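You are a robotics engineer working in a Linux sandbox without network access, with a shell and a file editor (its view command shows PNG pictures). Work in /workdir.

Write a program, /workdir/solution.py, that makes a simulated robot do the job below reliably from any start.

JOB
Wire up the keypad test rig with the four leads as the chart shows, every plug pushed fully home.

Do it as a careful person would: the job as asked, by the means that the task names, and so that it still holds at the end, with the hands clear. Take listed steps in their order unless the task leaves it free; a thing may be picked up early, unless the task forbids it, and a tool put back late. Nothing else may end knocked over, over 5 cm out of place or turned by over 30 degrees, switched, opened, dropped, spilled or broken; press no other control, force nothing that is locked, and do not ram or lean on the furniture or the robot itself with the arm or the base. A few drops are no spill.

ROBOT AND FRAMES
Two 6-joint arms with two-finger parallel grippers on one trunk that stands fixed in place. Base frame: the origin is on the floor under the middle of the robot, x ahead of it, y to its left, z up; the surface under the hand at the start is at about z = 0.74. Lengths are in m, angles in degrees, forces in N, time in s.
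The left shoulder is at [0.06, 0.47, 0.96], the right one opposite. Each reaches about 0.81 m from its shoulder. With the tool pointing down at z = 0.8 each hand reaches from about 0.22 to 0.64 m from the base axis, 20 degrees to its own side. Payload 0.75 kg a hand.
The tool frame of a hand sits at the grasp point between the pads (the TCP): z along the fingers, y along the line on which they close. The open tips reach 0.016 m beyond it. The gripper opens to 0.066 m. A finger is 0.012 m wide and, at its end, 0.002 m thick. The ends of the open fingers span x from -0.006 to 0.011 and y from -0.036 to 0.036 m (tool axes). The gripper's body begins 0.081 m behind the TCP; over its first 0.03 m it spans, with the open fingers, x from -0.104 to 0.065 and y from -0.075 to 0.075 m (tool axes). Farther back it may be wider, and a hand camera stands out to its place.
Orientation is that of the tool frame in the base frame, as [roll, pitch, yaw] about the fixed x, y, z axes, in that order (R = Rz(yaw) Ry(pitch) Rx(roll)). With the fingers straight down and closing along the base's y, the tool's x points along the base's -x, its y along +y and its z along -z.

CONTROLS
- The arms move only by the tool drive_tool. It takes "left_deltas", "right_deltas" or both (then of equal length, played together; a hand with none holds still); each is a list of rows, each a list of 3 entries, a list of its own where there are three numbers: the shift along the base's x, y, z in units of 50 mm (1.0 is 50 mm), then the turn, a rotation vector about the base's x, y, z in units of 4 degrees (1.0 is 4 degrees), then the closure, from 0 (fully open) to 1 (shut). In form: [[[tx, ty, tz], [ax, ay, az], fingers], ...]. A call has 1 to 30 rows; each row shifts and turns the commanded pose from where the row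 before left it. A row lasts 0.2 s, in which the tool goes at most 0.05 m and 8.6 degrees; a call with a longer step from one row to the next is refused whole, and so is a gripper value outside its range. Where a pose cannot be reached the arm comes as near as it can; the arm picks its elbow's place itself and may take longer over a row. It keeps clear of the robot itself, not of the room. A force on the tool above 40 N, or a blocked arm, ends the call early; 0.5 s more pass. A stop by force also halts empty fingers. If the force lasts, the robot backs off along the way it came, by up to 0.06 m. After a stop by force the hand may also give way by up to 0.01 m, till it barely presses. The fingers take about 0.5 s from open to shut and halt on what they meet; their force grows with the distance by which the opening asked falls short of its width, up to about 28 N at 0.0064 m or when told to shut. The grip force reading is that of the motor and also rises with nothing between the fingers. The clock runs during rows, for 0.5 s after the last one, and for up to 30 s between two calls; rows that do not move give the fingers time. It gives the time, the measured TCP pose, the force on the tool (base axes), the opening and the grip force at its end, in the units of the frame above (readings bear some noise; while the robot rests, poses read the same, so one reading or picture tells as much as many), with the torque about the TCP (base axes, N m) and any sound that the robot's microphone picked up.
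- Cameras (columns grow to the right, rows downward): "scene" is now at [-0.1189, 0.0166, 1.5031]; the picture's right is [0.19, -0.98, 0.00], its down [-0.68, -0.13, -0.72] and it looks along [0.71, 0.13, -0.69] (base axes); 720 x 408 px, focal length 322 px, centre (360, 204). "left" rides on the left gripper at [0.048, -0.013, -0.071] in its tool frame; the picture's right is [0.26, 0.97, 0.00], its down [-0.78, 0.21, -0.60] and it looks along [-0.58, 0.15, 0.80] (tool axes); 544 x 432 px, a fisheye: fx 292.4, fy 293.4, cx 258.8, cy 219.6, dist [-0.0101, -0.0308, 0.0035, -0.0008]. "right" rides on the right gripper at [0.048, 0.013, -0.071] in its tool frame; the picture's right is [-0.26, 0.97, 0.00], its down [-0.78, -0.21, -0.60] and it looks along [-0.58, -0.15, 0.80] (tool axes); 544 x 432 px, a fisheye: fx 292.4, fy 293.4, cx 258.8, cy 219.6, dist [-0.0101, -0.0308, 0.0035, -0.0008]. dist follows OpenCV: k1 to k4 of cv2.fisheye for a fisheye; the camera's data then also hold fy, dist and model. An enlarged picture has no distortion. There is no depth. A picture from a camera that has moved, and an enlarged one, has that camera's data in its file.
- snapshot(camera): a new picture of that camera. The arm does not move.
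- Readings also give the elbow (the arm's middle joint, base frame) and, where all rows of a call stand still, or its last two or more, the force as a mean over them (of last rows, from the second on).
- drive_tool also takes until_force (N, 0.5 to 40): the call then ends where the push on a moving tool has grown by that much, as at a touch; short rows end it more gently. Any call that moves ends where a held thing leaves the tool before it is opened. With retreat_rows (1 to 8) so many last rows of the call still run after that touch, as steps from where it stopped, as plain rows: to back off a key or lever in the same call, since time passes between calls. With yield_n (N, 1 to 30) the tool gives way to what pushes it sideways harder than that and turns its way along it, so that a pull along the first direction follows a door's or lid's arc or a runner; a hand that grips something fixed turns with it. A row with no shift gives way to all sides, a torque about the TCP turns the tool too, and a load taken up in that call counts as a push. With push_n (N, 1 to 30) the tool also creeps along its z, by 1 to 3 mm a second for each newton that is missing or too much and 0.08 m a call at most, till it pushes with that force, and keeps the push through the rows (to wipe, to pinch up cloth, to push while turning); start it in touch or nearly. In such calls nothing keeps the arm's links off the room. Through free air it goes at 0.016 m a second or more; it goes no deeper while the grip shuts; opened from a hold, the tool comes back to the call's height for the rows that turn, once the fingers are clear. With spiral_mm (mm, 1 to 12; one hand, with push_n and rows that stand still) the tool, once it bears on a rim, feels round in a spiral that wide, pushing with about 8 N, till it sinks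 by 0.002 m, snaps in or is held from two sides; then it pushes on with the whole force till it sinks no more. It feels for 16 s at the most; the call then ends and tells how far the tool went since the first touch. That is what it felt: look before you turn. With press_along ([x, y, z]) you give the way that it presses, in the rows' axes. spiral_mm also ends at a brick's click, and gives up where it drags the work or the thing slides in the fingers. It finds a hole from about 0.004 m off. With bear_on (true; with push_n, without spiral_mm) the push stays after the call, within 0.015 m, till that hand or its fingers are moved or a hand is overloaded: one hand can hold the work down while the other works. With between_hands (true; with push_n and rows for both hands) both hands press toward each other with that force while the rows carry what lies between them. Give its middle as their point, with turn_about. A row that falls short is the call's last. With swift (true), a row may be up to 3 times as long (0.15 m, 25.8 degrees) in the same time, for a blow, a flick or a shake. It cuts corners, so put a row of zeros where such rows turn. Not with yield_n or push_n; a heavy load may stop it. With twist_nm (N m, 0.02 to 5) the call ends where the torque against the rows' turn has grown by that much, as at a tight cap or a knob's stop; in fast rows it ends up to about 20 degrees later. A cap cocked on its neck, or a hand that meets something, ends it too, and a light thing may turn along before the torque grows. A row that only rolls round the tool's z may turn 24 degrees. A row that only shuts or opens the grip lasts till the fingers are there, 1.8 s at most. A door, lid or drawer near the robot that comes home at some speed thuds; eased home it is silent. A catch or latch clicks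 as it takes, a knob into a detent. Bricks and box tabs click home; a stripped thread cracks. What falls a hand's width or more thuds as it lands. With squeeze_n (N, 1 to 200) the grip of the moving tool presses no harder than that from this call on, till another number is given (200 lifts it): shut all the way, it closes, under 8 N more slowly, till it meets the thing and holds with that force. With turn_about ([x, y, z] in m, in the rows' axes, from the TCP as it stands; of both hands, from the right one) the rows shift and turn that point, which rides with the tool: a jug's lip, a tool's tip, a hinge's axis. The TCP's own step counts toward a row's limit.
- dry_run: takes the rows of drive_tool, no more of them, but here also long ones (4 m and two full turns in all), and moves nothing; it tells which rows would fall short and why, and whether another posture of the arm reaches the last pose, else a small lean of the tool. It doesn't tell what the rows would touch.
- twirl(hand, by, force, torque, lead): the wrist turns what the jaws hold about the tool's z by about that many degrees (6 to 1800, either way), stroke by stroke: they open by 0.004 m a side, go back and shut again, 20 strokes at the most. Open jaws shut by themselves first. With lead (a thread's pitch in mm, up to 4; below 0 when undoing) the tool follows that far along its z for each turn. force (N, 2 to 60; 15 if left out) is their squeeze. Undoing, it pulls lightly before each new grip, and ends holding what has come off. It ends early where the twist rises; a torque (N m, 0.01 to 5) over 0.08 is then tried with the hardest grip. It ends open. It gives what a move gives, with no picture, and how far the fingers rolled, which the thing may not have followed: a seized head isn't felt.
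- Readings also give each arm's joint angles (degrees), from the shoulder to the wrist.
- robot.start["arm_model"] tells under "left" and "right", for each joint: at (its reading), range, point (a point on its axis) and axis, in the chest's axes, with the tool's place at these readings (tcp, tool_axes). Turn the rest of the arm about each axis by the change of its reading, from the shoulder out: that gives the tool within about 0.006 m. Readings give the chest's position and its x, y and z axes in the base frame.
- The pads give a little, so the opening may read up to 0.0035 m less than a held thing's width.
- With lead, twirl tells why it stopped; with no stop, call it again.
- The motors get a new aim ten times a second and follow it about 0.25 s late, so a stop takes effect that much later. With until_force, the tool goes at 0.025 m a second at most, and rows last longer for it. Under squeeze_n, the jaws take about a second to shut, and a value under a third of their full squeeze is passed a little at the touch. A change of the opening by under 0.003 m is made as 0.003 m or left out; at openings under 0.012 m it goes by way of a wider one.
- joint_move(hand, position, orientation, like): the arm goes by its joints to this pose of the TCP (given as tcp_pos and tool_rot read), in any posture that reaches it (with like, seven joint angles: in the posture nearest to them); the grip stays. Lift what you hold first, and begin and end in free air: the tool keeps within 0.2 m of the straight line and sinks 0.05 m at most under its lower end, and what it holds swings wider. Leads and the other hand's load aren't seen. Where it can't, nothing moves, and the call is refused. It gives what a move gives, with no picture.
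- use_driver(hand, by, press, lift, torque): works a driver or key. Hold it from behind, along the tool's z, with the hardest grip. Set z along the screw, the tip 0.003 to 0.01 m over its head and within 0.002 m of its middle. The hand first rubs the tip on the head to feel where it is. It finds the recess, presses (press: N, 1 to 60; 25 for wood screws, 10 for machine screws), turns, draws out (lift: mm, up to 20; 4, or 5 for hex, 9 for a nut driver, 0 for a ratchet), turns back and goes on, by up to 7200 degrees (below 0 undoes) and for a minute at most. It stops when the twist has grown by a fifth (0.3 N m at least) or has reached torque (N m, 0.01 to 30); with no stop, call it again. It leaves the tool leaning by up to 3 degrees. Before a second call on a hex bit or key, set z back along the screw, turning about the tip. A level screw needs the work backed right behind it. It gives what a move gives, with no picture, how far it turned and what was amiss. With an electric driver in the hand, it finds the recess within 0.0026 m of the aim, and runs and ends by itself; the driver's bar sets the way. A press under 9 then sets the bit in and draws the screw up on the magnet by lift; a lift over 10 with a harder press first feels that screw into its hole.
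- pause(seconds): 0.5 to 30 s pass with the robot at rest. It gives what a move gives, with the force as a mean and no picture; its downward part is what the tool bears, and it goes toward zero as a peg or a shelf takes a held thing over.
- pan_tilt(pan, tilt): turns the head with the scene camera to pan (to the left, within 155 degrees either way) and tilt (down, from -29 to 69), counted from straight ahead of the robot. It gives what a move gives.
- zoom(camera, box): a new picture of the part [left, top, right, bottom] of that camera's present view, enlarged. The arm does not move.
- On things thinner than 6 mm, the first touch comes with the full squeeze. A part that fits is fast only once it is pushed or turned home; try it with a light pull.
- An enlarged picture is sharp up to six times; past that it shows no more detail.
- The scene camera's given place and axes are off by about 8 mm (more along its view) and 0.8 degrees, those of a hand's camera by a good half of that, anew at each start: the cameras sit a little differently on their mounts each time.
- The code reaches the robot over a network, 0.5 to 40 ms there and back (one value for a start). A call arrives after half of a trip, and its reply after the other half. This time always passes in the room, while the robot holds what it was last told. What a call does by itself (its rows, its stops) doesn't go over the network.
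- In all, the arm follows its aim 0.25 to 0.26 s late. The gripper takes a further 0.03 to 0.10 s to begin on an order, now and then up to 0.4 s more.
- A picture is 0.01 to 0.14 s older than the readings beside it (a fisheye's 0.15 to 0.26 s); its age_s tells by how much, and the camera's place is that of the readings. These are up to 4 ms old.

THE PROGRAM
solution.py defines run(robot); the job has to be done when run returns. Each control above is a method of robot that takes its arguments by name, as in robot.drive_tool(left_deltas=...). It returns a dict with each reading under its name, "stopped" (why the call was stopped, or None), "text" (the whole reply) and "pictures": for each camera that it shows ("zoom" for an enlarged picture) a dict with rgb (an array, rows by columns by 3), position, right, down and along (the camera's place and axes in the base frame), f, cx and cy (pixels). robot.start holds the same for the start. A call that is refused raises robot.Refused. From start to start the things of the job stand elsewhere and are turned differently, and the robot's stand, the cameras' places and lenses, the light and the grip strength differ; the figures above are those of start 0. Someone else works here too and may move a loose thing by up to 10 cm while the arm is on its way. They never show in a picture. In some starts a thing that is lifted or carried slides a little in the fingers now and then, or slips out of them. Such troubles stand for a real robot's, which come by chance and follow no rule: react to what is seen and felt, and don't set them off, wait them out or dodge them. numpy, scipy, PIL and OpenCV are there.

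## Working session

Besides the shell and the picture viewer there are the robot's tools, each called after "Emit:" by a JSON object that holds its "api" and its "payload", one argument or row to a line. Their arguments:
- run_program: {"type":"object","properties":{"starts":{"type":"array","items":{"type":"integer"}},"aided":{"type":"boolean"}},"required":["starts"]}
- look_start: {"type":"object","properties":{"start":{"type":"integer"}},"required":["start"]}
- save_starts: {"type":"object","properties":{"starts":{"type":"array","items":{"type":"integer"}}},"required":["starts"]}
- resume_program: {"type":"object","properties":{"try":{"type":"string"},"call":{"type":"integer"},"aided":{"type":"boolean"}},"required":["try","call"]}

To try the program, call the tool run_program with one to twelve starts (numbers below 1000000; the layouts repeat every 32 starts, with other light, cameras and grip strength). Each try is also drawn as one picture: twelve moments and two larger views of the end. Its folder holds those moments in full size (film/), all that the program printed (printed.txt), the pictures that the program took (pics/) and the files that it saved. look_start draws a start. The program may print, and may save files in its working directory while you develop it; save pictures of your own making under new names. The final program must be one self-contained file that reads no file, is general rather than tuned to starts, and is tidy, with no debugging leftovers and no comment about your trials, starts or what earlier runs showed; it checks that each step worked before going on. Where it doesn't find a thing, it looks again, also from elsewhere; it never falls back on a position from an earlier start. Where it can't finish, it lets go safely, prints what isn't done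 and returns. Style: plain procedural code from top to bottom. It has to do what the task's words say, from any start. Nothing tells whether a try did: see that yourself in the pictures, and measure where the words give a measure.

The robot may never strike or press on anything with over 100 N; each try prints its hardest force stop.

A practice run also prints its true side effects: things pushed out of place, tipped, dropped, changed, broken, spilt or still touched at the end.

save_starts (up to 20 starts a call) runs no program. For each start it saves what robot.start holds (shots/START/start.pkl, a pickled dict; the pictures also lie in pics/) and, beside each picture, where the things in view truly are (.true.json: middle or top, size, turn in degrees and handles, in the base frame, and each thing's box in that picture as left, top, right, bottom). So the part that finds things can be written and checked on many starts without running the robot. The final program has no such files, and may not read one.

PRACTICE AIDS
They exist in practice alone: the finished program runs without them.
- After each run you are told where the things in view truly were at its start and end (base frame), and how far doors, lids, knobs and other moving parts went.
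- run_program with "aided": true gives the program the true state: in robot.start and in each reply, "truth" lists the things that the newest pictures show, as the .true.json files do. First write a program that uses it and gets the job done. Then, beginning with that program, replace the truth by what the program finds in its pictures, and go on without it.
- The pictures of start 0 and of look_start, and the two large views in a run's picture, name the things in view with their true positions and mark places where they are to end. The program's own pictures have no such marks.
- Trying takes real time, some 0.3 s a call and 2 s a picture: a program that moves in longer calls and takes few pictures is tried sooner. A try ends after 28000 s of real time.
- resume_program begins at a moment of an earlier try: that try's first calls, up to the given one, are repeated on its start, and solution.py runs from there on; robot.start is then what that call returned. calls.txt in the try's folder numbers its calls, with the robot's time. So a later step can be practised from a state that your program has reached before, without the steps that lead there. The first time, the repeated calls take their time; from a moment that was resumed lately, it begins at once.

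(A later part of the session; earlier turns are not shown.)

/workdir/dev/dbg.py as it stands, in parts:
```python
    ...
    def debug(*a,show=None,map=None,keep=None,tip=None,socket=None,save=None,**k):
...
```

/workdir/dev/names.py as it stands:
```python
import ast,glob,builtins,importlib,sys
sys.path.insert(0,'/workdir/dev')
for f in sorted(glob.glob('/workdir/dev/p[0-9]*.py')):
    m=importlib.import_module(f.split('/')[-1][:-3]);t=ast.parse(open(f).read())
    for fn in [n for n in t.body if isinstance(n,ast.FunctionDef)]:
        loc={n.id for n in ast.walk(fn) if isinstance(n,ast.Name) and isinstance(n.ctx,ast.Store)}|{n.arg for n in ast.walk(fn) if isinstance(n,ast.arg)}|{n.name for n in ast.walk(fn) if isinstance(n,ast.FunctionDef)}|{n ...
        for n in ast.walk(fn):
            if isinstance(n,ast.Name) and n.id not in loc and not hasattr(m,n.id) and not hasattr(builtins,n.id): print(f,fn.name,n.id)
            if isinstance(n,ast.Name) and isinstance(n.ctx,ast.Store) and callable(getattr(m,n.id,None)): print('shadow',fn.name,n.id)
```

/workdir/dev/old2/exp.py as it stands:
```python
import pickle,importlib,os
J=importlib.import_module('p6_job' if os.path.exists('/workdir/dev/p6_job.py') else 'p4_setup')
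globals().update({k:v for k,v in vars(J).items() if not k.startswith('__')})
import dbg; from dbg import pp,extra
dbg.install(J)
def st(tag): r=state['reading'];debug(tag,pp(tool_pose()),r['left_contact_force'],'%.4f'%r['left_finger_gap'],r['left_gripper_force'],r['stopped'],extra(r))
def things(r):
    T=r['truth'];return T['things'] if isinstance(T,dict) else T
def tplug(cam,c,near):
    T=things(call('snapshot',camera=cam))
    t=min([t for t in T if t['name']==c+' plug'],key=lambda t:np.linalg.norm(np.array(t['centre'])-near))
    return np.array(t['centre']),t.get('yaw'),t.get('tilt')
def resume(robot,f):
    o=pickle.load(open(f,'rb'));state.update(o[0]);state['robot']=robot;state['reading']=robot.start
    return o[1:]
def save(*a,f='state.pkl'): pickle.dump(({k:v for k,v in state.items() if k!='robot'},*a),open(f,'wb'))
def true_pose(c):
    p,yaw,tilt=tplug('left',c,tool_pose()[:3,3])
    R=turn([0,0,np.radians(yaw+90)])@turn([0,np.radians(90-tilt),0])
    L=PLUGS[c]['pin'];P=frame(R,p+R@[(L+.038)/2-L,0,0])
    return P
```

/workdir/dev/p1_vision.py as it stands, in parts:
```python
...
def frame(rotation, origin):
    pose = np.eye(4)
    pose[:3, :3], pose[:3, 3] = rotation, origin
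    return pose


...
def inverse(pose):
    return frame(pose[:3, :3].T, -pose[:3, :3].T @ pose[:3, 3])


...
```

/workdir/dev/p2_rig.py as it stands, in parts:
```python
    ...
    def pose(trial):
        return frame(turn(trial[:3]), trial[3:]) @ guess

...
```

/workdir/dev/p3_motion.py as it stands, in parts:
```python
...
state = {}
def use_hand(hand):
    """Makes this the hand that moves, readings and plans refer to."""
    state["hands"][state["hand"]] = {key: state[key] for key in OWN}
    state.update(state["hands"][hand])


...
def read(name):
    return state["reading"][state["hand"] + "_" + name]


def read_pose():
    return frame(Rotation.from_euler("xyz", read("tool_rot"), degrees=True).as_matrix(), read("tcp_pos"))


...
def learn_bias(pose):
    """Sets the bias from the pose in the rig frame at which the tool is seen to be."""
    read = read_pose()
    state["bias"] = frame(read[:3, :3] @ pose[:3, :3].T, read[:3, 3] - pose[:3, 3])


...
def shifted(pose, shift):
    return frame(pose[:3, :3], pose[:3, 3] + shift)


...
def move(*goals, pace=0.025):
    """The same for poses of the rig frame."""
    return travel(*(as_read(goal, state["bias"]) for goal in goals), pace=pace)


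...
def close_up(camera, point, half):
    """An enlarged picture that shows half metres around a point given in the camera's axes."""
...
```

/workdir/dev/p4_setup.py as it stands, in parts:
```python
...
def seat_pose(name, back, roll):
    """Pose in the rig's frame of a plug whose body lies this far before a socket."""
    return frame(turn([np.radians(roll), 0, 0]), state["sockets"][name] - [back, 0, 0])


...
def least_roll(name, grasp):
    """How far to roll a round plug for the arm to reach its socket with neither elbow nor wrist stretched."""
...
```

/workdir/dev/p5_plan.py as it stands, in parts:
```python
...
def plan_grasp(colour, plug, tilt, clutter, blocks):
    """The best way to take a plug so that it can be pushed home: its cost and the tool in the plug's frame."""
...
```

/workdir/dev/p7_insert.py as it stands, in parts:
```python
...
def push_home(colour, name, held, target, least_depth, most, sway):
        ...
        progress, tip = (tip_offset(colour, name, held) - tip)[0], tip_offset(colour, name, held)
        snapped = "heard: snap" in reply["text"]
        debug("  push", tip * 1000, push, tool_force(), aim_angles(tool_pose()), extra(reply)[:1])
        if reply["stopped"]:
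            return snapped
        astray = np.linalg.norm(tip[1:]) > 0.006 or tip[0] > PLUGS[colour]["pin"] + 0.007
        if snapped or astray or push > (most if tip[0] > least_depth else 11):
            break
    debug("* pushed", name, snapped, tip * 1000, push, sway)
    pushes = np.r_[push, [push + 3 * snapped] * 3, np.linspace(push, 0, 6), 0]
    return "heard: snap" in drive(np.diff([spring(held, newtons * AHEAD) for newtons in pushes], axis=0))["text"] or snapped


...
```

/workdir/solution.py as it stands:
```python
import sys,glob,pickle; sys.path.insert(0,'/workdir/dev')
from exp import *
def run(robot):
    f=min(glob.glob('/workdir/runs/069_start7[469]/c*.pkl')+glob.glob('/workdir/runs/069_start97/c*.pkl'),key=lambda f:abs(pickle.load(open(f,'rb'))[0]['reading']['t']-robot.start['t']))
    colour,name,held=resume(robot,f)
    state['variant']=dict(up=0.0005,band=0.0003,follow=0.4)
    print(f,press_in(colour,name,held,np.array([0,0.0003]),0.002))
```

```bash
cd /workdir/dev; cat p8_job.py p9_run.py; cat exp.py devsol.py s.sh t2.py
```

```text
from p7_insert import *

MOST_STEPS = 45
POOR = 9  # a step that costs more is done only when a closer look finds no better one


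def check_plugs():
    """Parks the hand and sees which of the plugs that snapped in are still there; gives how far each stands out."""
    park()
    if not state["snapped"]:
        return {}
    picture = boxes_picture(state["rig_in_head"])
    outs = {name: stands_out(picture, name, colour) for name, colour in state["snapped"].items()}
    debug("outs", {name: out if out is None else round(out * 1000, 1) for name, out in outs.items()})
    state["seated"] = {name: colour for name, colour in state["snapped"].items() if outs[name] is not None}
    return {name: outs[name] for name in state["seated"]}


def survey_from_head():
    """Gives, for each colour, where the bench map shows its lead."""
    rig = state["rig_in_head"]
    view = bench_map([close_up("scene", apply(rig, [-0.165, y, -0.04]), 0.175) for y in (-0.18, 0.29)], rig)
    scores = lead_scores(view, state["bench"]["scene"])
    state["room"] = clearance(np.max(list(scores.values()), axis=0) > 0.3)
    debug("survey", map=view)
    return scores


def survey_from_hand(heading):
    """The same for a part of the bench from the left hand's camera, which also sees behind the robot's platform."""
    use_hand("left")
    state["bias"] = local_bias([0, 0.1, 0])
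    want_gap(OPEN_GAP)
    travel(frame(aim(heading, 0), [0.28, 0.25, 0.95]), pace=0.04)
    view = bench_map([call("snapshot", camera="left")["pictures"]["left"]], inverse(hand_camera()))
    debug("hand survey", map=view)
    return lead_scores(view, state["bench"]["left"])


def inward(point, most):
    """A shift of at most so much from a point toward the free middle of the bench."""
    return AHEAD * np.clip(BENCH_MIDDLE - point[0], -most, most)


def touch_down():
    """Lowers the hand till it bears on the bench; tells whether nothing else stopped it."""
    for _ in range(4):
        height = read_pose()[2, 3]
        if drive(rest(7), push_n=5, press_along=[0, 0, -1])["stopped"]:
            return False
        debug("  touch", (height - read_pose()[2, 3]) * 1000, tool_pose()[:3, 3] * 1000, tool_force())
        if height - read_pose()[2, 3] < 0.0015:
            break
    return True


def let_go(gap):
    """Opens the fingers where they are and lifts them clear."""
    set_gap(gap)
    pose = tool_pose()
    move(shifted(pose, 0.02 * UP), shifted(pose, inward(pose[:3, 3], 0.025) + 0.07 * UP))


def lay_flat(colour):
    """Leans the hand, which has a plug on its edge, so far to one side that the plug falls flat when it is let go."""
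    pose = tool_pose()
    plan = plan_lean(colour, pose, obstacles())
    if plan:
        side, tool = plan
        debug("* step roll", colour, side, pp(tool))
        note(colour, side, pose)
        # The plug goes the last stretch tip first, so that its cable trails straight behind it.
        move(shifted(pose, inward(pose[:3, 3], 0.012) + 0.06 * UP), shifted(tool, 0.06 * UP + 0.03 * tool[:3, 0]), pace=0.015)
        for height in (0.015, 0.004, 0.0):
            move(shifted(tool, height * (UP + tool[:3, 0])), pace=0.008)
        debug("  rolled", pp(tool_pose()), tool_force())
        set_gap(0.02)
        upright = frame(aim(aim_angles(tool)[0], 0), tool[:3, 3] + 0.07 * UP)
        move(shifted(tool, 0.008 * UP - 0.03 * tool[:3, 2]), upright, pace=0.01)


def pick_plug(colour, plug, grasp):
    """Takes a plug that lies on the bench and lifts it; gives its pose in the tool's frame, or None."""
    state["bias"] = local_bias(plug[:3, 3])
    gap, away, tool = grasp_gap(colour), inward(plug[:3, 3], 0.035), plug @ grasp
    want_gap(0.045)
    move(shifted(tool, away + UP * (TRAVEL_Z - tool[2, 3])), pace=0.04)
    for shift, half, leeway in ((away + 0.055 * UP, 0.06, 0.04), (away / 3 + 0.03 * UP, 0.04, 0.015), (0.019 * UP, 0.035, 0.01)):
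        if not move(shifted(tool, shift)):
            return None
        seen, share, _ = see_plug(colour, plug, half, [0.1, 0.06, 0.15, 0.02, 0.02, 0.02], (0, 90, 45, -45))
        debug("  off", pp(inverse(plug) @ seen))
        if share < 0.45 or np.linalg.norm(difference(plug, seen)[:3]) > leeway:
            note(colour, "unseen", plug)
            return None
        plug, tool = seen, suited_grasp(colour, seen, grasp)
        if tool is None:
            return None
        want_gap(gap + 0.004)
    want_gap(gap)
    for _ in range(2):
        move(shifted(tool, 0.016 * UP), pace=0.01)
    if not (move(shifted(tool, 0.004 * UP), pace=0.004) and touch_down()):
        return None
    debug("  down", pp(inverse(plug) @ tool_pose() @ inverse(grasp)), aim_angles(tool_pose()), tool_force())
    set_gap(0)
    debug("  shut", "%.4f" % finger_gap(), tool_force())
    if not holds(colour):
        if holds_on_edge(colour):
            lay_flat(colour)
        return None
    pose = tool_pose()
    move(shifted(pose, 0.025 * UP), shifted(pose, away + CARRY_HEIGHT * UP), pace=0.015)
    return see_held(colour, inverse(grasp_pose(aim_angles(grasp)[1])))[0]


def put_down(colour):
    """Lays what the fingers may hold on the free middle of the bench and lets go."""
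    pose = tool_pose()
    if state["closure"] == 1 and finger_gap() > 0.004 and pose[2, 3] > 0.035 - SOCKET_HEIGHT:
        aside = max(pose[1, 3], 0.0) if state["hand"] == "left" else min(pose[1, 3], -0.2)
        spot = [BENCH_MIDDLE, aside, 0.03 - SOCKET_HEIGHT]
        move(shifted(pose, inward(pose[:3, 3], 0.04)), frame(aim(*aim_angles(pose)[:2]), spot), pace=0.015)
        touch_down()
    let_go(grasp_gap(colour) + 0.006)


def pull_toward(goal, force):
    """Leads the hand toward a pose with no more than this pull, so that it stops where the lead is caught."""
    for _ in range(9):
        way = difference(read_pose(), as_read(goal, state["bias"]))
        distance = np.linalg.norm(way[:3])
        if distance < 0.015:
            return
        rows = min(int(distance / 0.004), 20)
        turning = np.r_[0, 0, 0, way[3:] * min(1.0, 0.06 / distance) / rows]
        reply = drive([turning] * rows, push_n=force, press_along=unit(way[:3]).tolist())
        left = np.linalg.norm(difference(tool_pose(), goal)[:3])
        debug("  pull", distance * 1000, (goal - tool_pose())[:3, 3] * 1000, aim_angles(tool_pose()), tool_force())
        if reply["stopped"] or left > distance - min(distance / 4, 0.015):
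            return


def connect(colour, plug, grasp, name, draw):
    """Takes a plug from the bench to its socket, by way of a pose that draws the lead's other plug into the open."""
    held = pick_plug(colour, plug, grasp)
    if well_held(held) and draw is not None:
        pull_toward(frame(tool_pose()[:3, :3], draw[:3, 3]), 6)
    if not (well_held(held) and holds(colour) and plug_in(colour, name, held)):
        debug("* FAILED")
        put_down(colour)


def see_cable(colour, guess):
    """The pose of a piece of cable, set right across its length by the hand's camera; None if it isn't there."""
    pose = inverse(hand_camera()) @ guess
    picture = close_up(state["hand"], pose[:3, 3], 0.05)
    along, across = np.mgrid[-12:13, -35:36] * 0.001
    view = sample(picture["rgb"], project(picture, apply(pose, np.stack([along, across, 0 * along], -1))))
    score = cv2.GaussianBlur(colour_score(view, state["bench"][state["hand"]], colour), (0, 0), 1.2) - 3 * np.abs(across)
    found = score.max(1) > 0.25
    debug("  cable", found.sum(), show=(picture, np.stack([along[:, 0], across[0, score.argmax(1)], 0 * along[:, 0]], -1)[found], pose))
    if found.sum() < 12:
        return None
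    slope, offset = theilslopes(across[0, score.argmax(1)][found], along[found, 0])[:2]
    return nudged(guess, [0, 0, np.clip(np.arctan(slope), -0.2, 0.2), 0, offset, 0])


def pinch_cable(colour, lying, grasp, gap):
    """Sets the fingers on the bench astride a piece of cable and shuts them; tells whether they have it."""
    state["bias"] = local_bias(lying[:3, 3])
    cable, away = shifted(lying, -0.006 * UP), inward(lying[:3, 3], 0.025)
    want_gap(gap + 0.008)
    above = shifted(cable @ grasp, away)
    move(shifted(above, UP * (TRAVEL_Z - above[2, 3])), pace=0.04)
    for shift in (away + 0.045 * UP, away / 3 + 0.024 * UP):
        cable = see_cable(colour, cable) if move(shifted(cable @ grasp, shift)) else None
        if cable is None:
            return False
        want_gap(gap)
    for _ in range(3):
        for _ in range(2):
            move(shifted(cable @ grasp, 0.012 * UP), pace=0.01)
        if not touch_down():
            return False
        lowest = min(apply(tool_pose(), hand_points(gap))[:, 2])
        cable = see_cable(colour, shifted(cable, UP * (lowest + 0.002 - cable[2, 3])))
        if cable is None:
            return False
        aside = (inverse(cable) @ tool_pose() @ inverse(grasp))[1, 3]
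        debug("  aside", aside * 1000, aim_angles(tool_pose()), tool_pose()[:3, 3] * 1000, tool_force())
        if abs(aside) < 0.004:
            break
        move(shifted(tool_pose(), 0.02 * UP), pace=0.01)
    else:
        return False
    set_gap(0.013)
    touch_down()
    drive([wind_up([0, 0, -5, 0, 0, 0]) - np.r_[0.008 * abs(grasp[2, 1]) * UP, 0, 0, 0]])
    debug("  preload", tool_pose()[:3, 3] * 1000, tool_force())
    set_gap(0)
    debug("  cable gap", "%.4f" % finger_gap(), tool_pose()[:3, 3] * 1000, tool_force())
    return 0.0012 < finger_gap() < 0.0047


def tug(colour, cable, grasp, gap, goal):
    """Takes a lead by its cable and draws it to where its plug lies free."""
    if pinch_cable(colour, cable, grasp, gap):
        pose = tool_pose()
        if move(shifted(pose, inward(pose[:3, 3], 0.012) + 0.03 * UP), pace=0.012):
            pull_toward(shifted(goal, UP * (pose[2, 3] + 0.03 - goal[2, 3])), min(5 + 2 * tried(colour, "tug"), 15))
            move(shifted(tool_pose(), -0.012 * UP), pace=0.012)
        debug("  carried", "%.4f" % finger_gap())
        touch_down()
    else: debug("* FAILED")  # DEV
    let_go(CABLE_GAP)


def lead_steps(colour, scores, plugs, blocks):
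    """What can be done for a lead now, each as (cost, hand, action, the action's details)."""
    free = [name for name in state["wiring"][colour] if name not in state["seated"]]
    others = np.float32(np.max([scores[other] for other in PLUGS if other != colour], axis=0) > 0.3)
    for other in PLUGS:
        for plug in plugs[other] if other != colour else []:
            others = np.maximum(others, footprint(plug, -BODY, PLUGS[other]["pin"], 0.005))
    clutter = np.max([others] + [footprint(plug, -BODY, PLUGS[colour]["pin"], 0.005) for plug in plugs[colour]], axis=0)
    room = clearance(others)
    use_hand(state["hand_for"][free[-1]])
    awkward = abs(least_roll(free[-1], grasp_pose(26))) > 25
    # Seated plugs would hem in the loose ones that lie just before them.
    hindrance = 3 * sum(plugs[other][0][0, 3] > -0.12 and -0.02 < plugs[other][0][1, 3] - SOCKETS[name] < 0.08
                        for name in free for other in PLUGS if other != colour and plugs[other])
    steps = []
    for index, plug in enumerate(plugs[colour]):
        name = free[-1] if awkward else free[index]
        own = (scores[colour] > 0.3) * (1 - footprint(plug, -0.055, 0.02, PLUGS[colour]["half"][0] + 0.004))
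        use_hand(state["hand_for"][name])
        plan = plan_grasp(colour, plug, best_tilt(name), np.maximum(others, own), blocks)
        trouble = POOR
        if plan:
            trouble = plan[0] + 4 * tried(colour, "connect", plug)
            later, draw = (POOR if len(free) == 2 else 0), None
            if len(plugs[colour]) == 2:
                later, draw = plan_draw(colour, name, plug, plan[1], plugs[colour][1 - index], room, blocks)
                later = later / 2 + hindrance + 5 * index
            steps.append((trouble + later, state["hand"], connect, (plug, plan[1], name, draw)))
        for hand in sorted({"left", state["hand"]}) if trouble > 3.5 else []:
            use_hand(hand)
            tugging = plan_tug(colour, name, plug, scores[colour], clutter, room, blocks)
            if tugging:
                urgent = len(free) == 2 and index == 0 and not plan
                cost = tugging[0] / 2 + (-3 if urgent else 4.5) + 5 * index + 2 * tried(colour, "tug")
                steps.append((cost, hand, tug, tugging[1:]))
    debug("  options", colour, [(plug[:2, 3] * 1000, round(aim_angles(plug @ grasp_pose(0))[0])) for plug in plugs[colour]], hindrance, [(round(float(o[0]), 1), o[1][0] + "-" + o[2].__name__) for o in steps])
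    return steps


def next_step(scores):
    """The best thing to do now, as (cost, colour, hand, action, details). A begun lead goes first, then those near the boxes."""
    blocks, steps, plugs, doubts = obstacles(), [], {}, {}
    for colour, ends in state["wiring"].items():
        count = sum(name not in state["seated"] for name in ends)
        found = [(30 * max(0.85 - quality, 0) + 3 * tried(colour, "unseen", plug) - quality / 100, plug)
                 for plug, quality in (find_plugs(scores, colour) if count else [])]
        found = sorted(found, key=lambda entry: entry[0])[:count]
        plugs[colour] = sorted((plug for _, plug in found), key=lambda plug: -plug[1, 3])
        doubts[colour] = max((doubt for doubt, _ in found), default=0)
    for colour in PLUGS:
        if plugs[colour]:
            begun = colour in state["seated"].values() or tried(colour, "tug")
            wait = -2 if begun else -40 * np.mean([plug[0, 3] for plug in plugs[colour]])
            wait += tried(colour, "connect") + doubts[colour]
            steps += [(cost + wait, cost + doubts[colour], colour, *step)
                      for cost, *step in lead_steps(colour, scores, plugs, blocks)]
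    return min(steps, key=lambda step: step[0])[1:] if steps else (np.inf, None, None, None, None)


def wire_up():
    """Looks, does the best step and looks again till all is wired; gives how far each seated plug stands out."""
    outs = check_plugs()
    for _ in range(MOST_STEPS):
        all_in = len(outs) == 2 * len(PLUGS)
        loose = [name for name, out in outs.items() if (out > LOOSE and tried(name, "push") < 3)
                 or (all_in and out > PLUGS[state["seated"][name]]["play"] and not tried(name, "push"))]
        if loose:
            name = loose[0]
            debug("* step again", name, outs[name] * 1000)
            note(name, "push", seat_pose(name, outs[name], 0))
            use_hand(state["hand_for"][name])
            push_again(state["seated"][name], name, outs[name])
        elif all_in:
            break
        else:
            step = next_step(survey_from_head())
            for heading in (90, -90, 0):
                if step[0] > POOR:
                    step = min(step, next_step(survey_from_hand(heading)), key=lambda step: step[0])
            _, colour, hand, action, details = step
            if hand != "left":
                use_hand("left")
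                park()
            if action is None:
                return check_plugs()
            use_hand(hand)
            debug("* step", colour, action.__name__, hand, step[0], details[0][:2, 3] * 1000, aim_angles(details[1]), details[2], None if details[3] is None else details[3][:2, 3] * 1000)
            note(colour, action.__name__, details[0])
            action(colour, *details)
        outs = check_plugs()
    return outs
from p8_job import *


def run(robot):
    try:
        if not begin(robot):
            print("Not done: the boxes or the chart could not be made out, so nothing is wired.")
            return
        outs = wire_up()
    except robot.Refused as refusal:
        print("Not done: the robot refused a call:", refusal)
        set_gap(CABLE_GAP)
        return
    for colour, ends in state["wiring"].items():
        for name in ends:
            if outs.get(name, np.inf) > LOOSE:
                print(f"Not done: the {colour} lead is not home in {name}.")
import pickle,importlib,os
J=importlib.import_module('p9_run')
globals().update({k:v for k,v in vars(J).items() if not k.startswith('__')})
import dbg; from dbg import pp,extra
dbg.install(J)
def st(tag): r=state['reading'];debug(tag,pp(tool_pose()),r['left_contact_force'],'%.4f'%r['left_finger_gap'],r['left_gripper_force'],r['stopped'],extra(r))
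def things(r):
    T=r['truth'];return T['things'] if isinstance(T,dict) else T
def tplug(cam,c,near):
    T=things(call('snapshot',camera=cam))
    t=min([t for t in T if t['name']==c+' plug'],key=lambda t:np.linalg.norm(np.array(t['centre'])-near))
    return np.array(t['centre']),t.get('yaw'),t.get('tilt')
def resume(robot,f):
    o=pickle.load(open(f,'rb'));state.update(o[0]);state['robot']=robot;state['reading']=robot.start
    return o[1:]
def save(*a,f='state.pkl'): pickle.dump(({k:v for k,v in state.items() if k!='robot'},*a),open(f,'wb'))
def true_pose(c):
    p,yaw,tilt=tplug('left',c,tool_pose()[:3,3])
    R=turn([0,0,np.radians(yaw+90)])@turn([0,np.radians(90-tilt),0])
    L=PLUGS[c]['pin'];P=frame(R,p+R@[(L+.038)/2-L,0,0])
    return P
import sys; sys.path.insert(0,'/workdir/dev')
from exp import *
#!/bin/bash
# one line of steps for each run
for f in /workdir/runs/$1*/log.txt; do echo -n "$(basename $(dirname $f)): "; grep -a "\* \|STOP\|outs" $f | python3 -c "
import sys,re
o=[];last=''
for l in sys.stdin:
    w=l.split()
    if 'outs' in l:
        last=re.sub(r'np.float64|[()\'{}]','',l.split('outs')[1].strip())
        if 'None' in l: o.append('GONE')
    elif 'STOP' in l: o.append('STOP@'+w[0])
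    elif 'FAILED' in l: o.append('X@%.0f'%float(w[0]))
    elif 'again' in l: o.append('again:'+w[4])
    elif 'step' in l: o.append(w[3][0]+('-tug' if w[4]=='tug' else ''))
    elif 'pushed' in l: o.append(('(%.0f)' if 'True' in l else '(no %.0f)')%float(w[-2]))
print(' '.join(o).replace(' (','('),'|',last)
"; done
from ev import *
import time
J.HOOK[0]=lambda *a,**k:print(*a)
def load_state(f):
    state.clear();state.update(pickle.load(open(f,'rb'))[0])
    if 'hands' not in state:
        state['hand']='left';state['rig_place']=state['rig0'][:3,3]
        state['hands']={'right':dict(hand='right',closure=0,mount=state['mount'],bias=state['bias'],local={'5 V':state['local']['5 V']})}
        state['hand_for']={n:'left' for n in state['local']}
        if posture_at(seat_pose('5 V',0,0)@grasp_pose(26))[1]>0.662: state['hand_for']['5 V']='right';del state['local']['5 V']
if __name__=='__main__':
  for f in sys.argv[1:]:
    r,n=f.split('/');r='../runs/'+r.replace('_','_start')
    load_state(r+'/s%s.pkl'%n);print('==',f)
    t=time.time();cost,colour,hand,action,d=next_step(lead_scores(load_map(r+'/m%s.png'%n),state['bench']['scene']))
    print('  ->',colour,hand,action.__name__,'%.1f'%cost,d[0][:2,3]*1000,aim_angles(d[1]),d[2],None if d[3] is None else d[3][:2,3]*1000,'%.1fs'%(time.time()-t))
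```

```bash
cd /workdir/dev; sed -n 1,45p p2_rig.py; cat p2b_bench.py | head -80; cat dbg.py | head -80; cat st.py
```

```text
from p1_vision import *

# Rig frame: origin on the fixture's front, midway along its row of sockets; x into the boxes, z up.
SOCKET_HEIGHT = 0.045
SOCKETS = {"A": 0.328, "B": 0.276, "C": 0.224, "TRIG": 0.172, "ROWS": 0.078, "COLS": 0.026,
           "START": -0.026, "LAMP": -0.078, "5 V": -0.169, "12 V": -0.221}
SOCKET_RADIUS = {"TRIG": 0.0022, "START": 0.0022, "LAMP": 0.0034, "5 V": 0.0034, "12 V": 0.0034}
# Middle, width, top, paint, ink, and the print (text, left, right, top, bottom in mm from the middle).
BOXES = [
    (0.250, 0.230, 0.079, (155, 158, 150), (35, 35, 33),
     [("MATRIX", -70.2, -5, 73.2, 60.8), ("TESTER", 0.4, 70.1, 73.2, 60.8), ("", -57.5, 57.5, 54.4, 34.1),
      ("A", -83, -73, 27.5, 16.6), ("B", -30.7, -20.8, 27.5, 16.6), ("C", 21, 30.8, 27.5, 16.6),
      ("TRIG", 60.2, 95.3, 27.5, 16.6)]),
    (0.0, 0.230, 0.056, (45, 78, 120), (200, 200, 195),
     [("KEYPAD", -77.9, -5.3, 49, 35.6), ("FIXTURE", 1.6, 78.2, 49, 35.6), ("ROWS", -98.7, -56.7, 27.3, 16.7),
      ("COLS", -46.3, -5.3, 27.5, 16.5), ("START", 5.1, 47.6, 27.1, 17.1), ("LAMP", 57.5, 99.4, 27.5, 16.5)]),
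    (-0.195, 0.120, 0.067, (52, 52, 54), (200, 200, 195),
     [("LAMP", -49.2, -10.1, 57.4, 46.5), ("SUPPLY", -5.7, 49.2, 57.4, 46.5), ("5", -37.3, -29.4, 27.5, 16.3),
      ("V", -24.9, -14.6, 27.5, 16.3), ("12", 11.1, 27.4, 27.5, 16.1), ("V", 31.9, 42.2, 27.5, 16.1)]),
]
BOX_DEPTH = 0.13
TEXEL = 0.0005
FACE_CORNER = np.array([0.415, 0.125])
FACE_SIZE = (420, 1440)
# Places of the sockets on the chart, in widths of its blue panel from that panel's middle.
CHART_DOTS = [-1.445, -1.22, -0.99, -0.76, -0.342, -0.116, 0.116, 0.342, 0.74, 0.973]


def texel(y, z):
    return (FACE_CORNER - [y, z]) / TEXEL


def face_point(texels):
    texels = np.asarray(texels, float)
    return np.concatenate([np.zeros_like(texels[..., :1]), FACE_CORNER - texels * TEXEL], -1)


def face_view(picture, rig):
    """The picture as it falls on the plane of the box fronts; rig is the rig's pose in the camera."""
    rows, columns = np.mgrid[:FACE_SIZE[0], :FACE_SIZE[1]]
    return sample(picture["rgb"], project(picture, apply(rig, face_point(np.stack([columns, rows], -1)))))


def detail(rgb, blur=1.0):
    grey = np.log(cv2.cvtColor(rgb, cv2.COLOR_RGB2GRAY).astype(np.float32) + 25)
from p2_rig import *

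# The map of the bench has a cell for each mm: rows run back from the box fronts, columns from left to right.
MAP_CORNER = np.array([0.0, 0.53])
MAP_SIZE = (345, 950)
CELL = 0.001


def map_cell(points):
    """Column and row of points of the rig frame."""
    return ((MAP_CORNER - np.asarray(points)[..., :2]) / CELL)[..., ::-1]


def map_point(column, row):
    """The point of the rig frame, at half a plug's height over the bench, that a cell shows."""
    return np.stack([MAP_CORNER[0] - row * CELL, MAP_CORNER[1] - column * CELL, 0 * row + 0.008 - SOCKET_HEIGHT], -1)


def bench_map(pictures, rig):
    """The bench from above, put together from pictures of one camera; rig is the rig's pose in that camera."""
    points = apply(rig, map_point(*np.mgrid[:MAP_SIZE[0], :MAP_SIZE[1]][::-1]))
    view, best = np.zeros((*MAP_SIZE, 3), np.uint8), np.full(MAP_SIZE, 1.0)
    for picture in pictures:
        pixels = project(picture, points)
        off_centre = np.abs(2 * pixels / picture["rgb"].shape[1::-1] - 1).max(2)
        nearer = off_centre < best
        view[nearer], best[nearer] = sample(picture["rgb"], pixels)[nearer], off_centre[nearer]
    return view


def lead_scores(view, bench):
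    scores = {colour: colour_score(cv2.GaussianBlur(view, (0, 0), 0.7), bench, colour) for colour in HUES}
    strongest = np.max(list(scores.values()), axis=0)
    for score in scores.values():
        score[(score < strongest) | (view.max(2) < 0.3 * max(bench))] = 0
        score[:5] = 0
    return scores


def plug_kernel(colour, heading):
    """Weights that give about 1 on a plug with this heading, and about a half on a piece of cable."""
    rows, columns = np.mgrid[-30:31, -30:31] * CELL
    along = -rows * np.cos(heading) - columns * np.sin(heading)
    across = np.abs(rows * np.sin(heading) - columns * np.cos(heading))
    half = PLUGS[colour]["half"][0]
    zones = [(0.55, (np.abs(along) < 0.012) & (across < half - 0.0005) & (across > 0.003)),
             (0.2, (np.abs(along) < 0.012) & (across <= 0.003)),
             (0.25, (along < -0.016) & (along > -0.03) & (across < 0.002)),
             (-0.4, (np.abs(along) < 0.014) & (across > half + 0.004) & (across < half + 0.008)),
             (-0.2, (along < -0.018) & (along > -0.026) & (across > 0.0065) & (across < 0.01)),
             (-0.4, (along > 0.018) & (along < 0.028) & (across < half))]
    return sum(weight * zone / zone.sum() for weight, zone in zones).astype(np.float32)


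def find_plugs(scores, colour):
    """Poses in the rig frame of what looks like plugs on the bench, with how well each shows."""
    lead = np.clip((scores[colour] - 0.2) / 0.35, 0, 1)
    crossing = cv2.dilate(np.max([scores[other] for other in PLUGS if other != colour], axis=0), np.ones((3, 3))) > 0.3
    lead[crossing] = cv2.morphologyEx(lead, cv2.MORPH_CLOSE, cv2.getStructuringElement(cv2.MORPH_ELLIPSE, (13, 13)))[crossing]
    headings = np.radians(np.arange(0, 360, 10))
    fits = np.array([cv2.filter2D(lead, -1, plug_kernel(colour, h), borderType=cv2.BORDER_CONSTANT) for h in headings])
    best, plugs = fits.max(0), []
    best[:7] = 0
    for _ in range(5):
        _, quality, _, (column, row) = cv2.minMaxLoc(best)
        if quality < (0.68 if plugs else 0.6):
            break
        k, r, c = np.nonzero((fits > quality - 0.06) & (best > 0))
        same = (np.hypot(r - row, c - column) < 8) & (np.cos(headings[k] - headings[fits[:, row, column].argmax()]) > 0)
        weight = (fits[k, r, c] - quality + 0.06) * same
        axes = turn(UP * np.angle(weight @ np.exp(1j * headings[k])))
        middle = map_point(weight @ c / weight.sum(), weight @ r / weight.sum())
        tip = middle + axes[:, 0] * (BODY / 2 + PLUGS[colour]["pin"])
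        if tip[0] < 0.004 or tip[1] > 0.39:  # otherwise it sits in a socket
            plugs.append((frame(axes, middle + axes[:, 0] * BODY / 2), quality))
        front, rear = np.round(map_cell(middle + np.outer([0.008, -0.026], axes[:, 0]))).astype(int).tolist()
        cv2.line(best, front, rear, 0.0, 20)
    return plugs
import sys,pickle,numpy as np,cv2
from PIL import Image
np.set_printoptions(precision=1,suppress=True,linewidth=200)
def install(J):
    import viz
    viz.V=J
    n=[0];log=open('log.txt','w')
    def true_tip(c,name,fresh):
        if 'truth' not in J.state: return None
        if fresh: J.close_up('left',J.apply(J.state['mount'],[0,0,0.008]),0.045)
        T=J.state['truth'];T=T['things'] if isinstance(T,dict) else T
        r=J.state['rig0'];S=np.array([.5255 if r[0,3]>.503 else .4755,min((.065,.115,.165),key=lambda y:abs(y-r[1,3]))+J.SOCKETS[name],.785])
        P=[t for t in T if t['name']==c+' plug']
        if not P: return None
        t=min(P,key=lambda t:np.linalg.norm(np.array(t['centre'])-S))
        yaw=(t.get('yaw',0)+90+90)%180-90
        R=J.turn([0,0,np.radians(yaw)])@J.turn([0,np.radians(90-t.get('tilt',90)),0])
        return np.r_[(np.array(t['centre'])+R@[(J.PLUGS[c]['pin']+.038)/2,0,0]-S)*1000,yaw,t.get('tilt',90)]
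    def debug(*a,show=None,map=None,keep=None,tip=None,socket=None,save=None,**k):
        tag='';a=list(a)
        if show is not None:
            p,what,pose=show;n[0]+=1;tag='#%03d'%n[0]
            if isinstance(what,str): im=viz.draw(p,what,pose)
            else:
                im=p['rgb'].copy()
                for q in J.project(p,J.apply(pose,what)): cv2.circle(im,(int(q[0]),int(q[1])),3,(0,255,255),-1)
            cv2.putText(im,tag,(5,22),0,.8,(255,255,255),2)
            Image.fromarray(im).save('d%03d.jpg'%n[0],quality=88)
            pickle.dump((dict(p),what,pose,dict(J.state['bench']),J.state['mount']),open('d%03d.pkl'%n[0],'wb'))
        if map is not None:
            n[0]+=1;tag='#%03d'%n[0];Image.fromarray(map).save('m%03d.png'%n[0])
            pickle.dump(({k:v for k,v in J.state.items() if k not in('robot','lens')}|{'lens':J.state['lens']},),open('s%03d.pkl'%n[0],'wb'))
            a.append('call %d'%J.state.get('calls',0))
        if save is not None:
            c=J.state.get('calls',0);a.append('call %d'%c)
            pickle.dump(({k:v for k,v in J.state.items() if k!='robot'},*save),open('c%03d.pkl'%c,'wb'))
        if keep is not None:
            pickle.dump((keep,true_tip(keep[3],keep[2],False)),open('k%03d.pkl'%n[0],'wb'))
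        if tip is not None: a+=['TRUE',true_tip(tip,socket,'miss' not in a[0])]
        line=' '.join(['%6.1f'%J.state['reading']['t'],tag]+['%.2f'%x if isinstance(x,float) else str(x) for x in a])
        print(line,file=log,flush=True)
    J.HOOK[0]=debug
    return debug
def pp(T):
    from scipy.spatial.transform import Rotation
    return '%s mm %s deg'%(T[:3,3]*1000,Rotation.from_matrix(T[:3,:3]).as_euler('xyz',degrees=True))
def extra(r):
    return [l for l in r['text'].split('\n') if not l.startswith(('left_','right_','t:','chest','head pan','left joints','right joints','truth'))]
import re,sys,glob,numpy as np
rows=[]
for pat in sys.argv[1:]:
  for f in sorted(glob.glob('/workdir/runs/%s*/log.txt'%pat)):
    seq=[]
    for l in open(f,errors='ignore'):
        w=l.split()
        if len(w)>2 and w[1]=='lined': seq=[]
        if len(w)>2 and w[1]=='push':
            v=[float(x) for x in re.findall(r'-?\d+\.?\d*(?:e-?\d+)?',l.split('push')[1].split("['")[0])][:10]
            seq.append(v)
        if ('* pushed' in l or ('STOP' in l)) and seq:
            a=np.array(seq);name=l.split('pushed')[1].split(' True')[0].split(' False')[0].strip() if 'pushed' in l else 'stop'
            k=-2 if len(a)>1 and 'True' in l else -1
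            rows.append((name,f.split('/')[-2],w[0],'True' in l,a[-1,3],a[k,:3],a[k,7:10]-a[0,7:10],a[0,9]));seq=[]
np.set_printoptions(precision=1,suppress=True)
for r in sorted(rows,key=lambda r:(r[0],r[4])):
    if r[0] in ('5 V','stop','LAMP') or r[4]>12 or not r[3]: print(*r)
```

```bash
cd /workdir/dev; ./s.sh 069; diff old8/p7_insert.py p7_insert.py; cat build.py
```

```text
069_start100: r(12) r-tug r-tug r(10) g(8) g(9) b(7) b-tug b(7) y-tug y(7) y(8) | 5 V: 0.2, LAMP: -0.2, TRIG: -0.6, START: -0.2, A: 0.4, COLS: 0.2, C: 0.1, ROWS: 0.2
069_start101: y-tug y(6) y-tug r(12) r(9) y-tug y(7) g(no 21) X@527 g-tug g(8) g(9) b(6) b(7) | C: 0.6, 5 V: 0.3, LAMP: -0.2, ROWS: 0.7, TRIG: -0.5, START: -0.1, A: 0.2, COLS: 0.6
069_start74: r-tug r STOP@160.0(13) r-tug r(11) g(8) g(10) y-tug b(6) b(7) y(7) y-tug y(7) | 5 V: 0.5, LAMP: 0.2, TRIG: -0.4, START: -0.1, A: 0.1, COLS: 0.6, C: 0.7, ROWS: 0.4
069_start75: y(8) y-tug y(8) r(14) r(13) g(8) g(11) b(8) b(8) | C: 0.4, ROWS: 0.4, 5 V: 0.1, LAMP: -0.3, TRIG: -0.5, START: -0.0, A: -0.0, COLS: 0.3
069_start76: g(9) g(11) b(8) b X@281 b(10) r-tug y STOP@414.7 X@431 r(no 11) STOP@542.9 STOP@564.9 X@579 y-tug STOP@638.3 STOP@655.0 again:A STOP@695.8 y(7) y r X@794 y(10) r(no 3) STOP@969.5(16) r(no 12) STOP@1087.4(16) again:TRIG(no 10) | TRIG: -0.3, START: 0.4, A: 0.0, COLS: 0.4, ROWS: 0.5, C: 0.5, 5 V: 0.4, LAMP: 0.5
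069_start77: g(8) g(11) b(18) b(7) y(7) y(8) r(14) r(13) | TRIG: -0.5, START: -0.3, A: 0.1, COLS: 0.2, C: 0.4, ROWS: 0.1, 5 V: -0.0, LAMP: -0.4
069_start78: y(7) y-tug y-tug r STOP@231.4(12) r(12) g(8) g(8) y(8) b-tug b(13) b(8) | C: 0.4, LAMP: -0.4, 5 V: -0.4, TRIG: -0.4, START: -0.3, ROWS: 0.1, A: 0.5, COLS: 0.4
069_start79: r-tug STOP@73.2 r-tug r STOP@194.2 STOP@214.7 STOP@252.9 STOP@273.5 STOP@311.8 STOP@332.6 STOP@369.9 STOP@390.6 STOP@428.6(13) r(19) STOP@513.6 g(9) g(11) y(7) y(10) b(9) b(9) | 5 V: 0.4, LAMP: -0.3, TRIG: -0.3, START: -0.2, C: 0.5, ROWS: 0.2, A: 0.4, COLS: 0.6
069_start96: y(6) y(8) b(8) b(9) r(14) r(12) g(7) g(10) | C: 0.2, ROWS: 0.1, A: 0.6, COLS: 0.5, 5 V: -0.1, LAMP: -0.4, TRIG: -0.5, START: -0.0
069_start97: r STOP@133.3(13) r(13) y(5) y(8) g(9) g(12) b(7) b(8) | 5 V: -0.0, LAMP: 0.2, C: 0.2, ROWS: -0.1, TRIG: -0.4, START: -0.3, A: 0.5, COLS: 0.5
069_start98: y-tug r(13) r(12) y-tug y(8) y-tug y(10) g(7) g-tug g(9) b(8) b(9) | 5 V: 0.2, LAMP: -0.1, C: 0.3, ROWS: 0.3, TRIG: -0.3, START: -0.0, A: 0.4, COLS: 0.6
069_start99: y-tug g(10) g(9) r(10) r(11) y-tug y(7) b(7) b(6) y-tug y X@676 y X@710 y X@744 y X@778 y STOP@831.0 X@839 GONE r-tug GONE r(11) GONE r(11) y(8) | TRIG: 0.3, START: 0.4, LAMP: -0.4, 5 V: -0.4, C: 0.8, A: 0.5, COLS: 0.7, ROWS: 0.2
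70c70
<     tip, progress, push, snapped = tip_offset(colour, name, held), STRIDE, 0.0, False
---
>     tip, progress, push, snapped, straight = tip_offset(colour, name, held), STRIDE, 0.0, False, read_pose()
73,74c73,84
<         error = target - tip[1:]
<         centring = np.r_[0, 0.6 * (error - np.clip(error, -0.0008, 0.0008) * (push > 1 or tip[0] > 0.002)), 0, 0, 0]
---
>         error = np.r_[0, target - tip[1:]]
>         V = state.get("variant", dict(up=0.0005, band=0.0003, follow=0.4))
>         if not V:
>             centring = np.r_[0.6 * (error - np.clip(error, -0.0008, 0.0008) * (push > 1 or tip[0] > 0.002)), 0, 0, 0]
>         elif tip[0] < 0.001 and push < 3:
>             centring = np.r_[0.6 * (error - np.clip(error, -0.0008, 0.0008) * (push > 1)), 0, 0, 0]
>         else:
>             across = unit(read_pose()[:3, 1] * [0, 1, 1])
>             upward = np.cross(AHEAD, across)
>             low = error @ upward + V["up"]
>             bent = (straight - read_pose())[:3, :3] @ WRIST
>             centring = np.r_[0.6 * (low - np.clip(low, -V["band"], V["band"])) * upward + V["follow"] * (bent @ across) * across, 0, 0, 0]
111,112c121,122
<     state["bias"], pin = state["local"][name], PLUGS[colour]["pin"]
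<     roll = least_roll(name, state["bias"], inverse(held))
---
>     state["bias"], pin = local_bias(state["sockets"][name]), PLUGS[colour]["pin"]
>     roll = least_roll(name, inverse(held))
137,138c147,148
<     state["bias"], grasp = state["local"][name], grasp_pose(state["tilt"][name])
<     plug = seat_pose(name, out, least_roll(name, state["bias"], grasp))
---
>     state["bias"], grasp = local_bias(state["sockets"][name]), grasp_pose(best_tilt(name))
>     plug = seat_pose(name, out, least_roll(name, grasp))
"""Joins the parts into one file without the debugging statements."""
import ast,re,sys,glob
out=[]
for f in sorted(glob.glob('/workdir/dev/p[0-9]*_*.py'),key=lambda f:f.split('/')[-1].replace('_',' ')):
    src=open(f).read();lines=src.split('\n');drop=set()
    for n in ast.walk(ast.parse(src)):
        if isinstance(n,ast.Expr) and isinstance(n.value,ast.Call) and getattr(n.value.func,'id','')=='debug':
            drop|=set(range(n.lineno-1,n.end_lineno))
    keep=[l for i,l in enumerate(lines) if i not in drop and not l.endswith('# DEV') and not re.match(r'from p\d\w* import',l)]
    out.append('\n'.join(keep).strip('\n'))
text=re.sub(r'\n{4,}','\n\n\n','\n\n\n'.join(out))+'\n'
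ast.parse(text)
open(sys.argv[1] if len(sys.argv)>1 else '/workdir/solution.py','w').write(text)
print(len(text.split('\n')),'lines; longest',max(map(len,text.split('\n'))))
```

```bash
cd /workdir/dev; python - <<'E'
import re
s=open('p3_motion.py').read()
s=s.replace('''    read = read_pose()
    state["bias"] = frame(read[:3, :3] @ pose[:3, :3].T, read[:3, 3] - pose[:3, 3])''','''    reading = read_pose()
    state["bias"] = frame(reading[:3, :3] @ pose[:3, :3].T, reading[:3, 3] - pose[:3, 3])''')
open('p3_motion.py','w').write(s)
s=open('p8_job.py').read()
s=s.replace('''        use_hand(state["hand_for"][name])
        plan = plan_grasp(''','''        use_hand(state["hand_for"][name])
        out_of_turn = 5 * index * (state["hand"] == "left")
        plan = plan_grasp(''')
s=s.replace('''later = later / 2 + hindrance + 5 * index''','''later = min(later / 2, 5) + hindrance + out_of_turn''')
s=s.replace('''(-3 if urgent else 4.5) + 5 * index + 2''','''(-3 if urgent else 4.5) + out_of_turn + 2''')
open('p8_job.py','w').write(s)
s=open('p7_insert.py').read()
s=s.replace('''    roll = least_roll(name, inverse(held))
    move(shifted(seat_pose(name, 0.08''','''    roll = least_roll(name, inverse(held))
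    state["variant"] = dict(up=0.0005, band=0.0003, follow=0.4) if np.random.default_rng(state["calls"]).random() < 0.5 else None  # DEV
    move(shifted(seat_pose(name, 0.08''')
s=s.replace('''debug("* pushed", name, snapped, tip * 1000, push, sway)''','''debug("* pushed", name, snapped, state["hand"], "new" if V else "old", tip * 1000, push, sway)''')
open('p7_insert.py','w').write(s)
s=open('dbg.py').read()
s=s.replace("J.close_up('left',","J.close_up(J.state['hand'],")
open('dbg.py','w').write(s)
E
python names.py; ls ../runs/069_start96 | grep '^s' | head -20; for r in 96 97 98 101; do f=$(ls ../runs/069_start$r | grep '^s[0-9]' | head -1); python t2.py 069_$r/${f:1:3}; done
```

```text
s017.pkl
s025.pkl
s033.pkl
s041.pkl
s049.pkl
s057.pkl
s065.pkl
s073.pkl
solution.py
== 069_96/017
  options red [(array([-49.9, 179.6]), 91), (array([-32.1, -212.9]), -86)] 0 [(7.7, 'l-connect'), (7.2, 'l-tug'), (6.3, 'r-tug')]
  options green [(array([-196.3, 342.3]), 90), (array([-190.9, -161.4]), -90)] 3 [(3.0, 'l-connect'), (8.0, 'l-connect')]
  options yellow [(array([-75.3, 393.0]), 80), (array([-125.2, -105.5]), -90)] 0 [(1.6, 'l-connect'), (16.5, 'l-connect'), (10.0, 'l-tug')]
  options blue [(array([-139.0, 343.0]), 90), (array([-135.7, -229.7]), -90)] 3 [(4.4, 'l-connect'), (10.2, 'l-tug')]
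  -> yellow left connect 1.6 [-75.3 393.0] [  0.0  26.0  -8.0] C [-98.6 397.3] 2.7s
== 069_97/017
  options red [(array([-63.6, 164.1]), 94), (array([-25.8, -226.6]), -81)] 0 [(7.2, 'l-connect'), (6.6, 'l-tug'), (6.1, 'r-tug')]
  options green [(array([-193.2, 288.6]), 90), (array([-180.8, -215.2]), -89)] 3 [(4.1, 'l-connect'), (9.6, 'l-connect')]
  options yellow [(array([-125.3, 268.2]), 96), (array([-60.6, -229.3]), -80)] 0 [(3.7, 'l-connect'), (10.0, 'l-tug')]
  options blue [(array([-204.1, 427.5]), 90), (array([-208.6, -145.1]), -90)] 0 [(0.5, 'l-connect'), (5.0, 'l-connect')]
  -> yellow left connect 3.7 [-125.3 268.2] [  0.0  26.0   0.0] C [-221.9 417.2] 2.6s
== 069_98/017
  options red [(array([-71.9, 252.6]), 94), (array([-24.7, -136.3]), -80)] 0 [(6.4, 'l-connect'), (6.3, 'l-tug'), (6.5, 'r-tug')]
  options green [(array([-173.3, 298.7]), 99), (array([-94.7, -197.7]), -80)] 3 [(3.2, 'l-connect'), (9.8, 'l-tug')]
  options yellow [(array([-15.1, 215.8]), 80), (array([-90.6, -278.7]), -90)] 3 [(-1.5, 'l-tug'), (11.3, 'l-tug')]
  options blue [(array([-228.2, 278.4]), 93), (array([-171.5, -291.9]), -80)] 0 [(0.3, 'l-connect'), (10.0, 'l-tug')]
  -> yellow left tug -1.5 [-39.7 100.5] [-20.0  22.0 -12.0] 0.027 [-221.4 160.1] 2.8s
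== 069_101/017
  options red [(array([-93.1, 158.8]), 85), (array([-126.3, -232.4]), -93)] 0 [(1.1, 'l-connect'), (0.7, 'r-connect')]
  options green [(array([-153.1, 277.8]), 88), (array([-170.3, -225.7]), -90)] 3 [(3.2, 'l-connect'), (10.0, 'l-connect')]
  options yellow [(array([-33.8, 257.3]), 85), (array([-63.5, -243.4]), -90)] 0 [(-1.4, 'l-tug'), (11.4, 'l-tug')]
  options blue [(array([-260.0, 314.3]), 90), (array([-227.3, -258.0]), -85)] 0 [(1.8, 'l-connect'), (9.8, 'l-tug')]
  -> yellow left tug -1.4 [-40.4 199.7] [-40.0  22.0 -12.0] 0.032 [-161.4 200.0] 2.7s
```

```bash
cp /workdir/dev/devsol.py /workdir/solution.py
```

```text
(no output)
```

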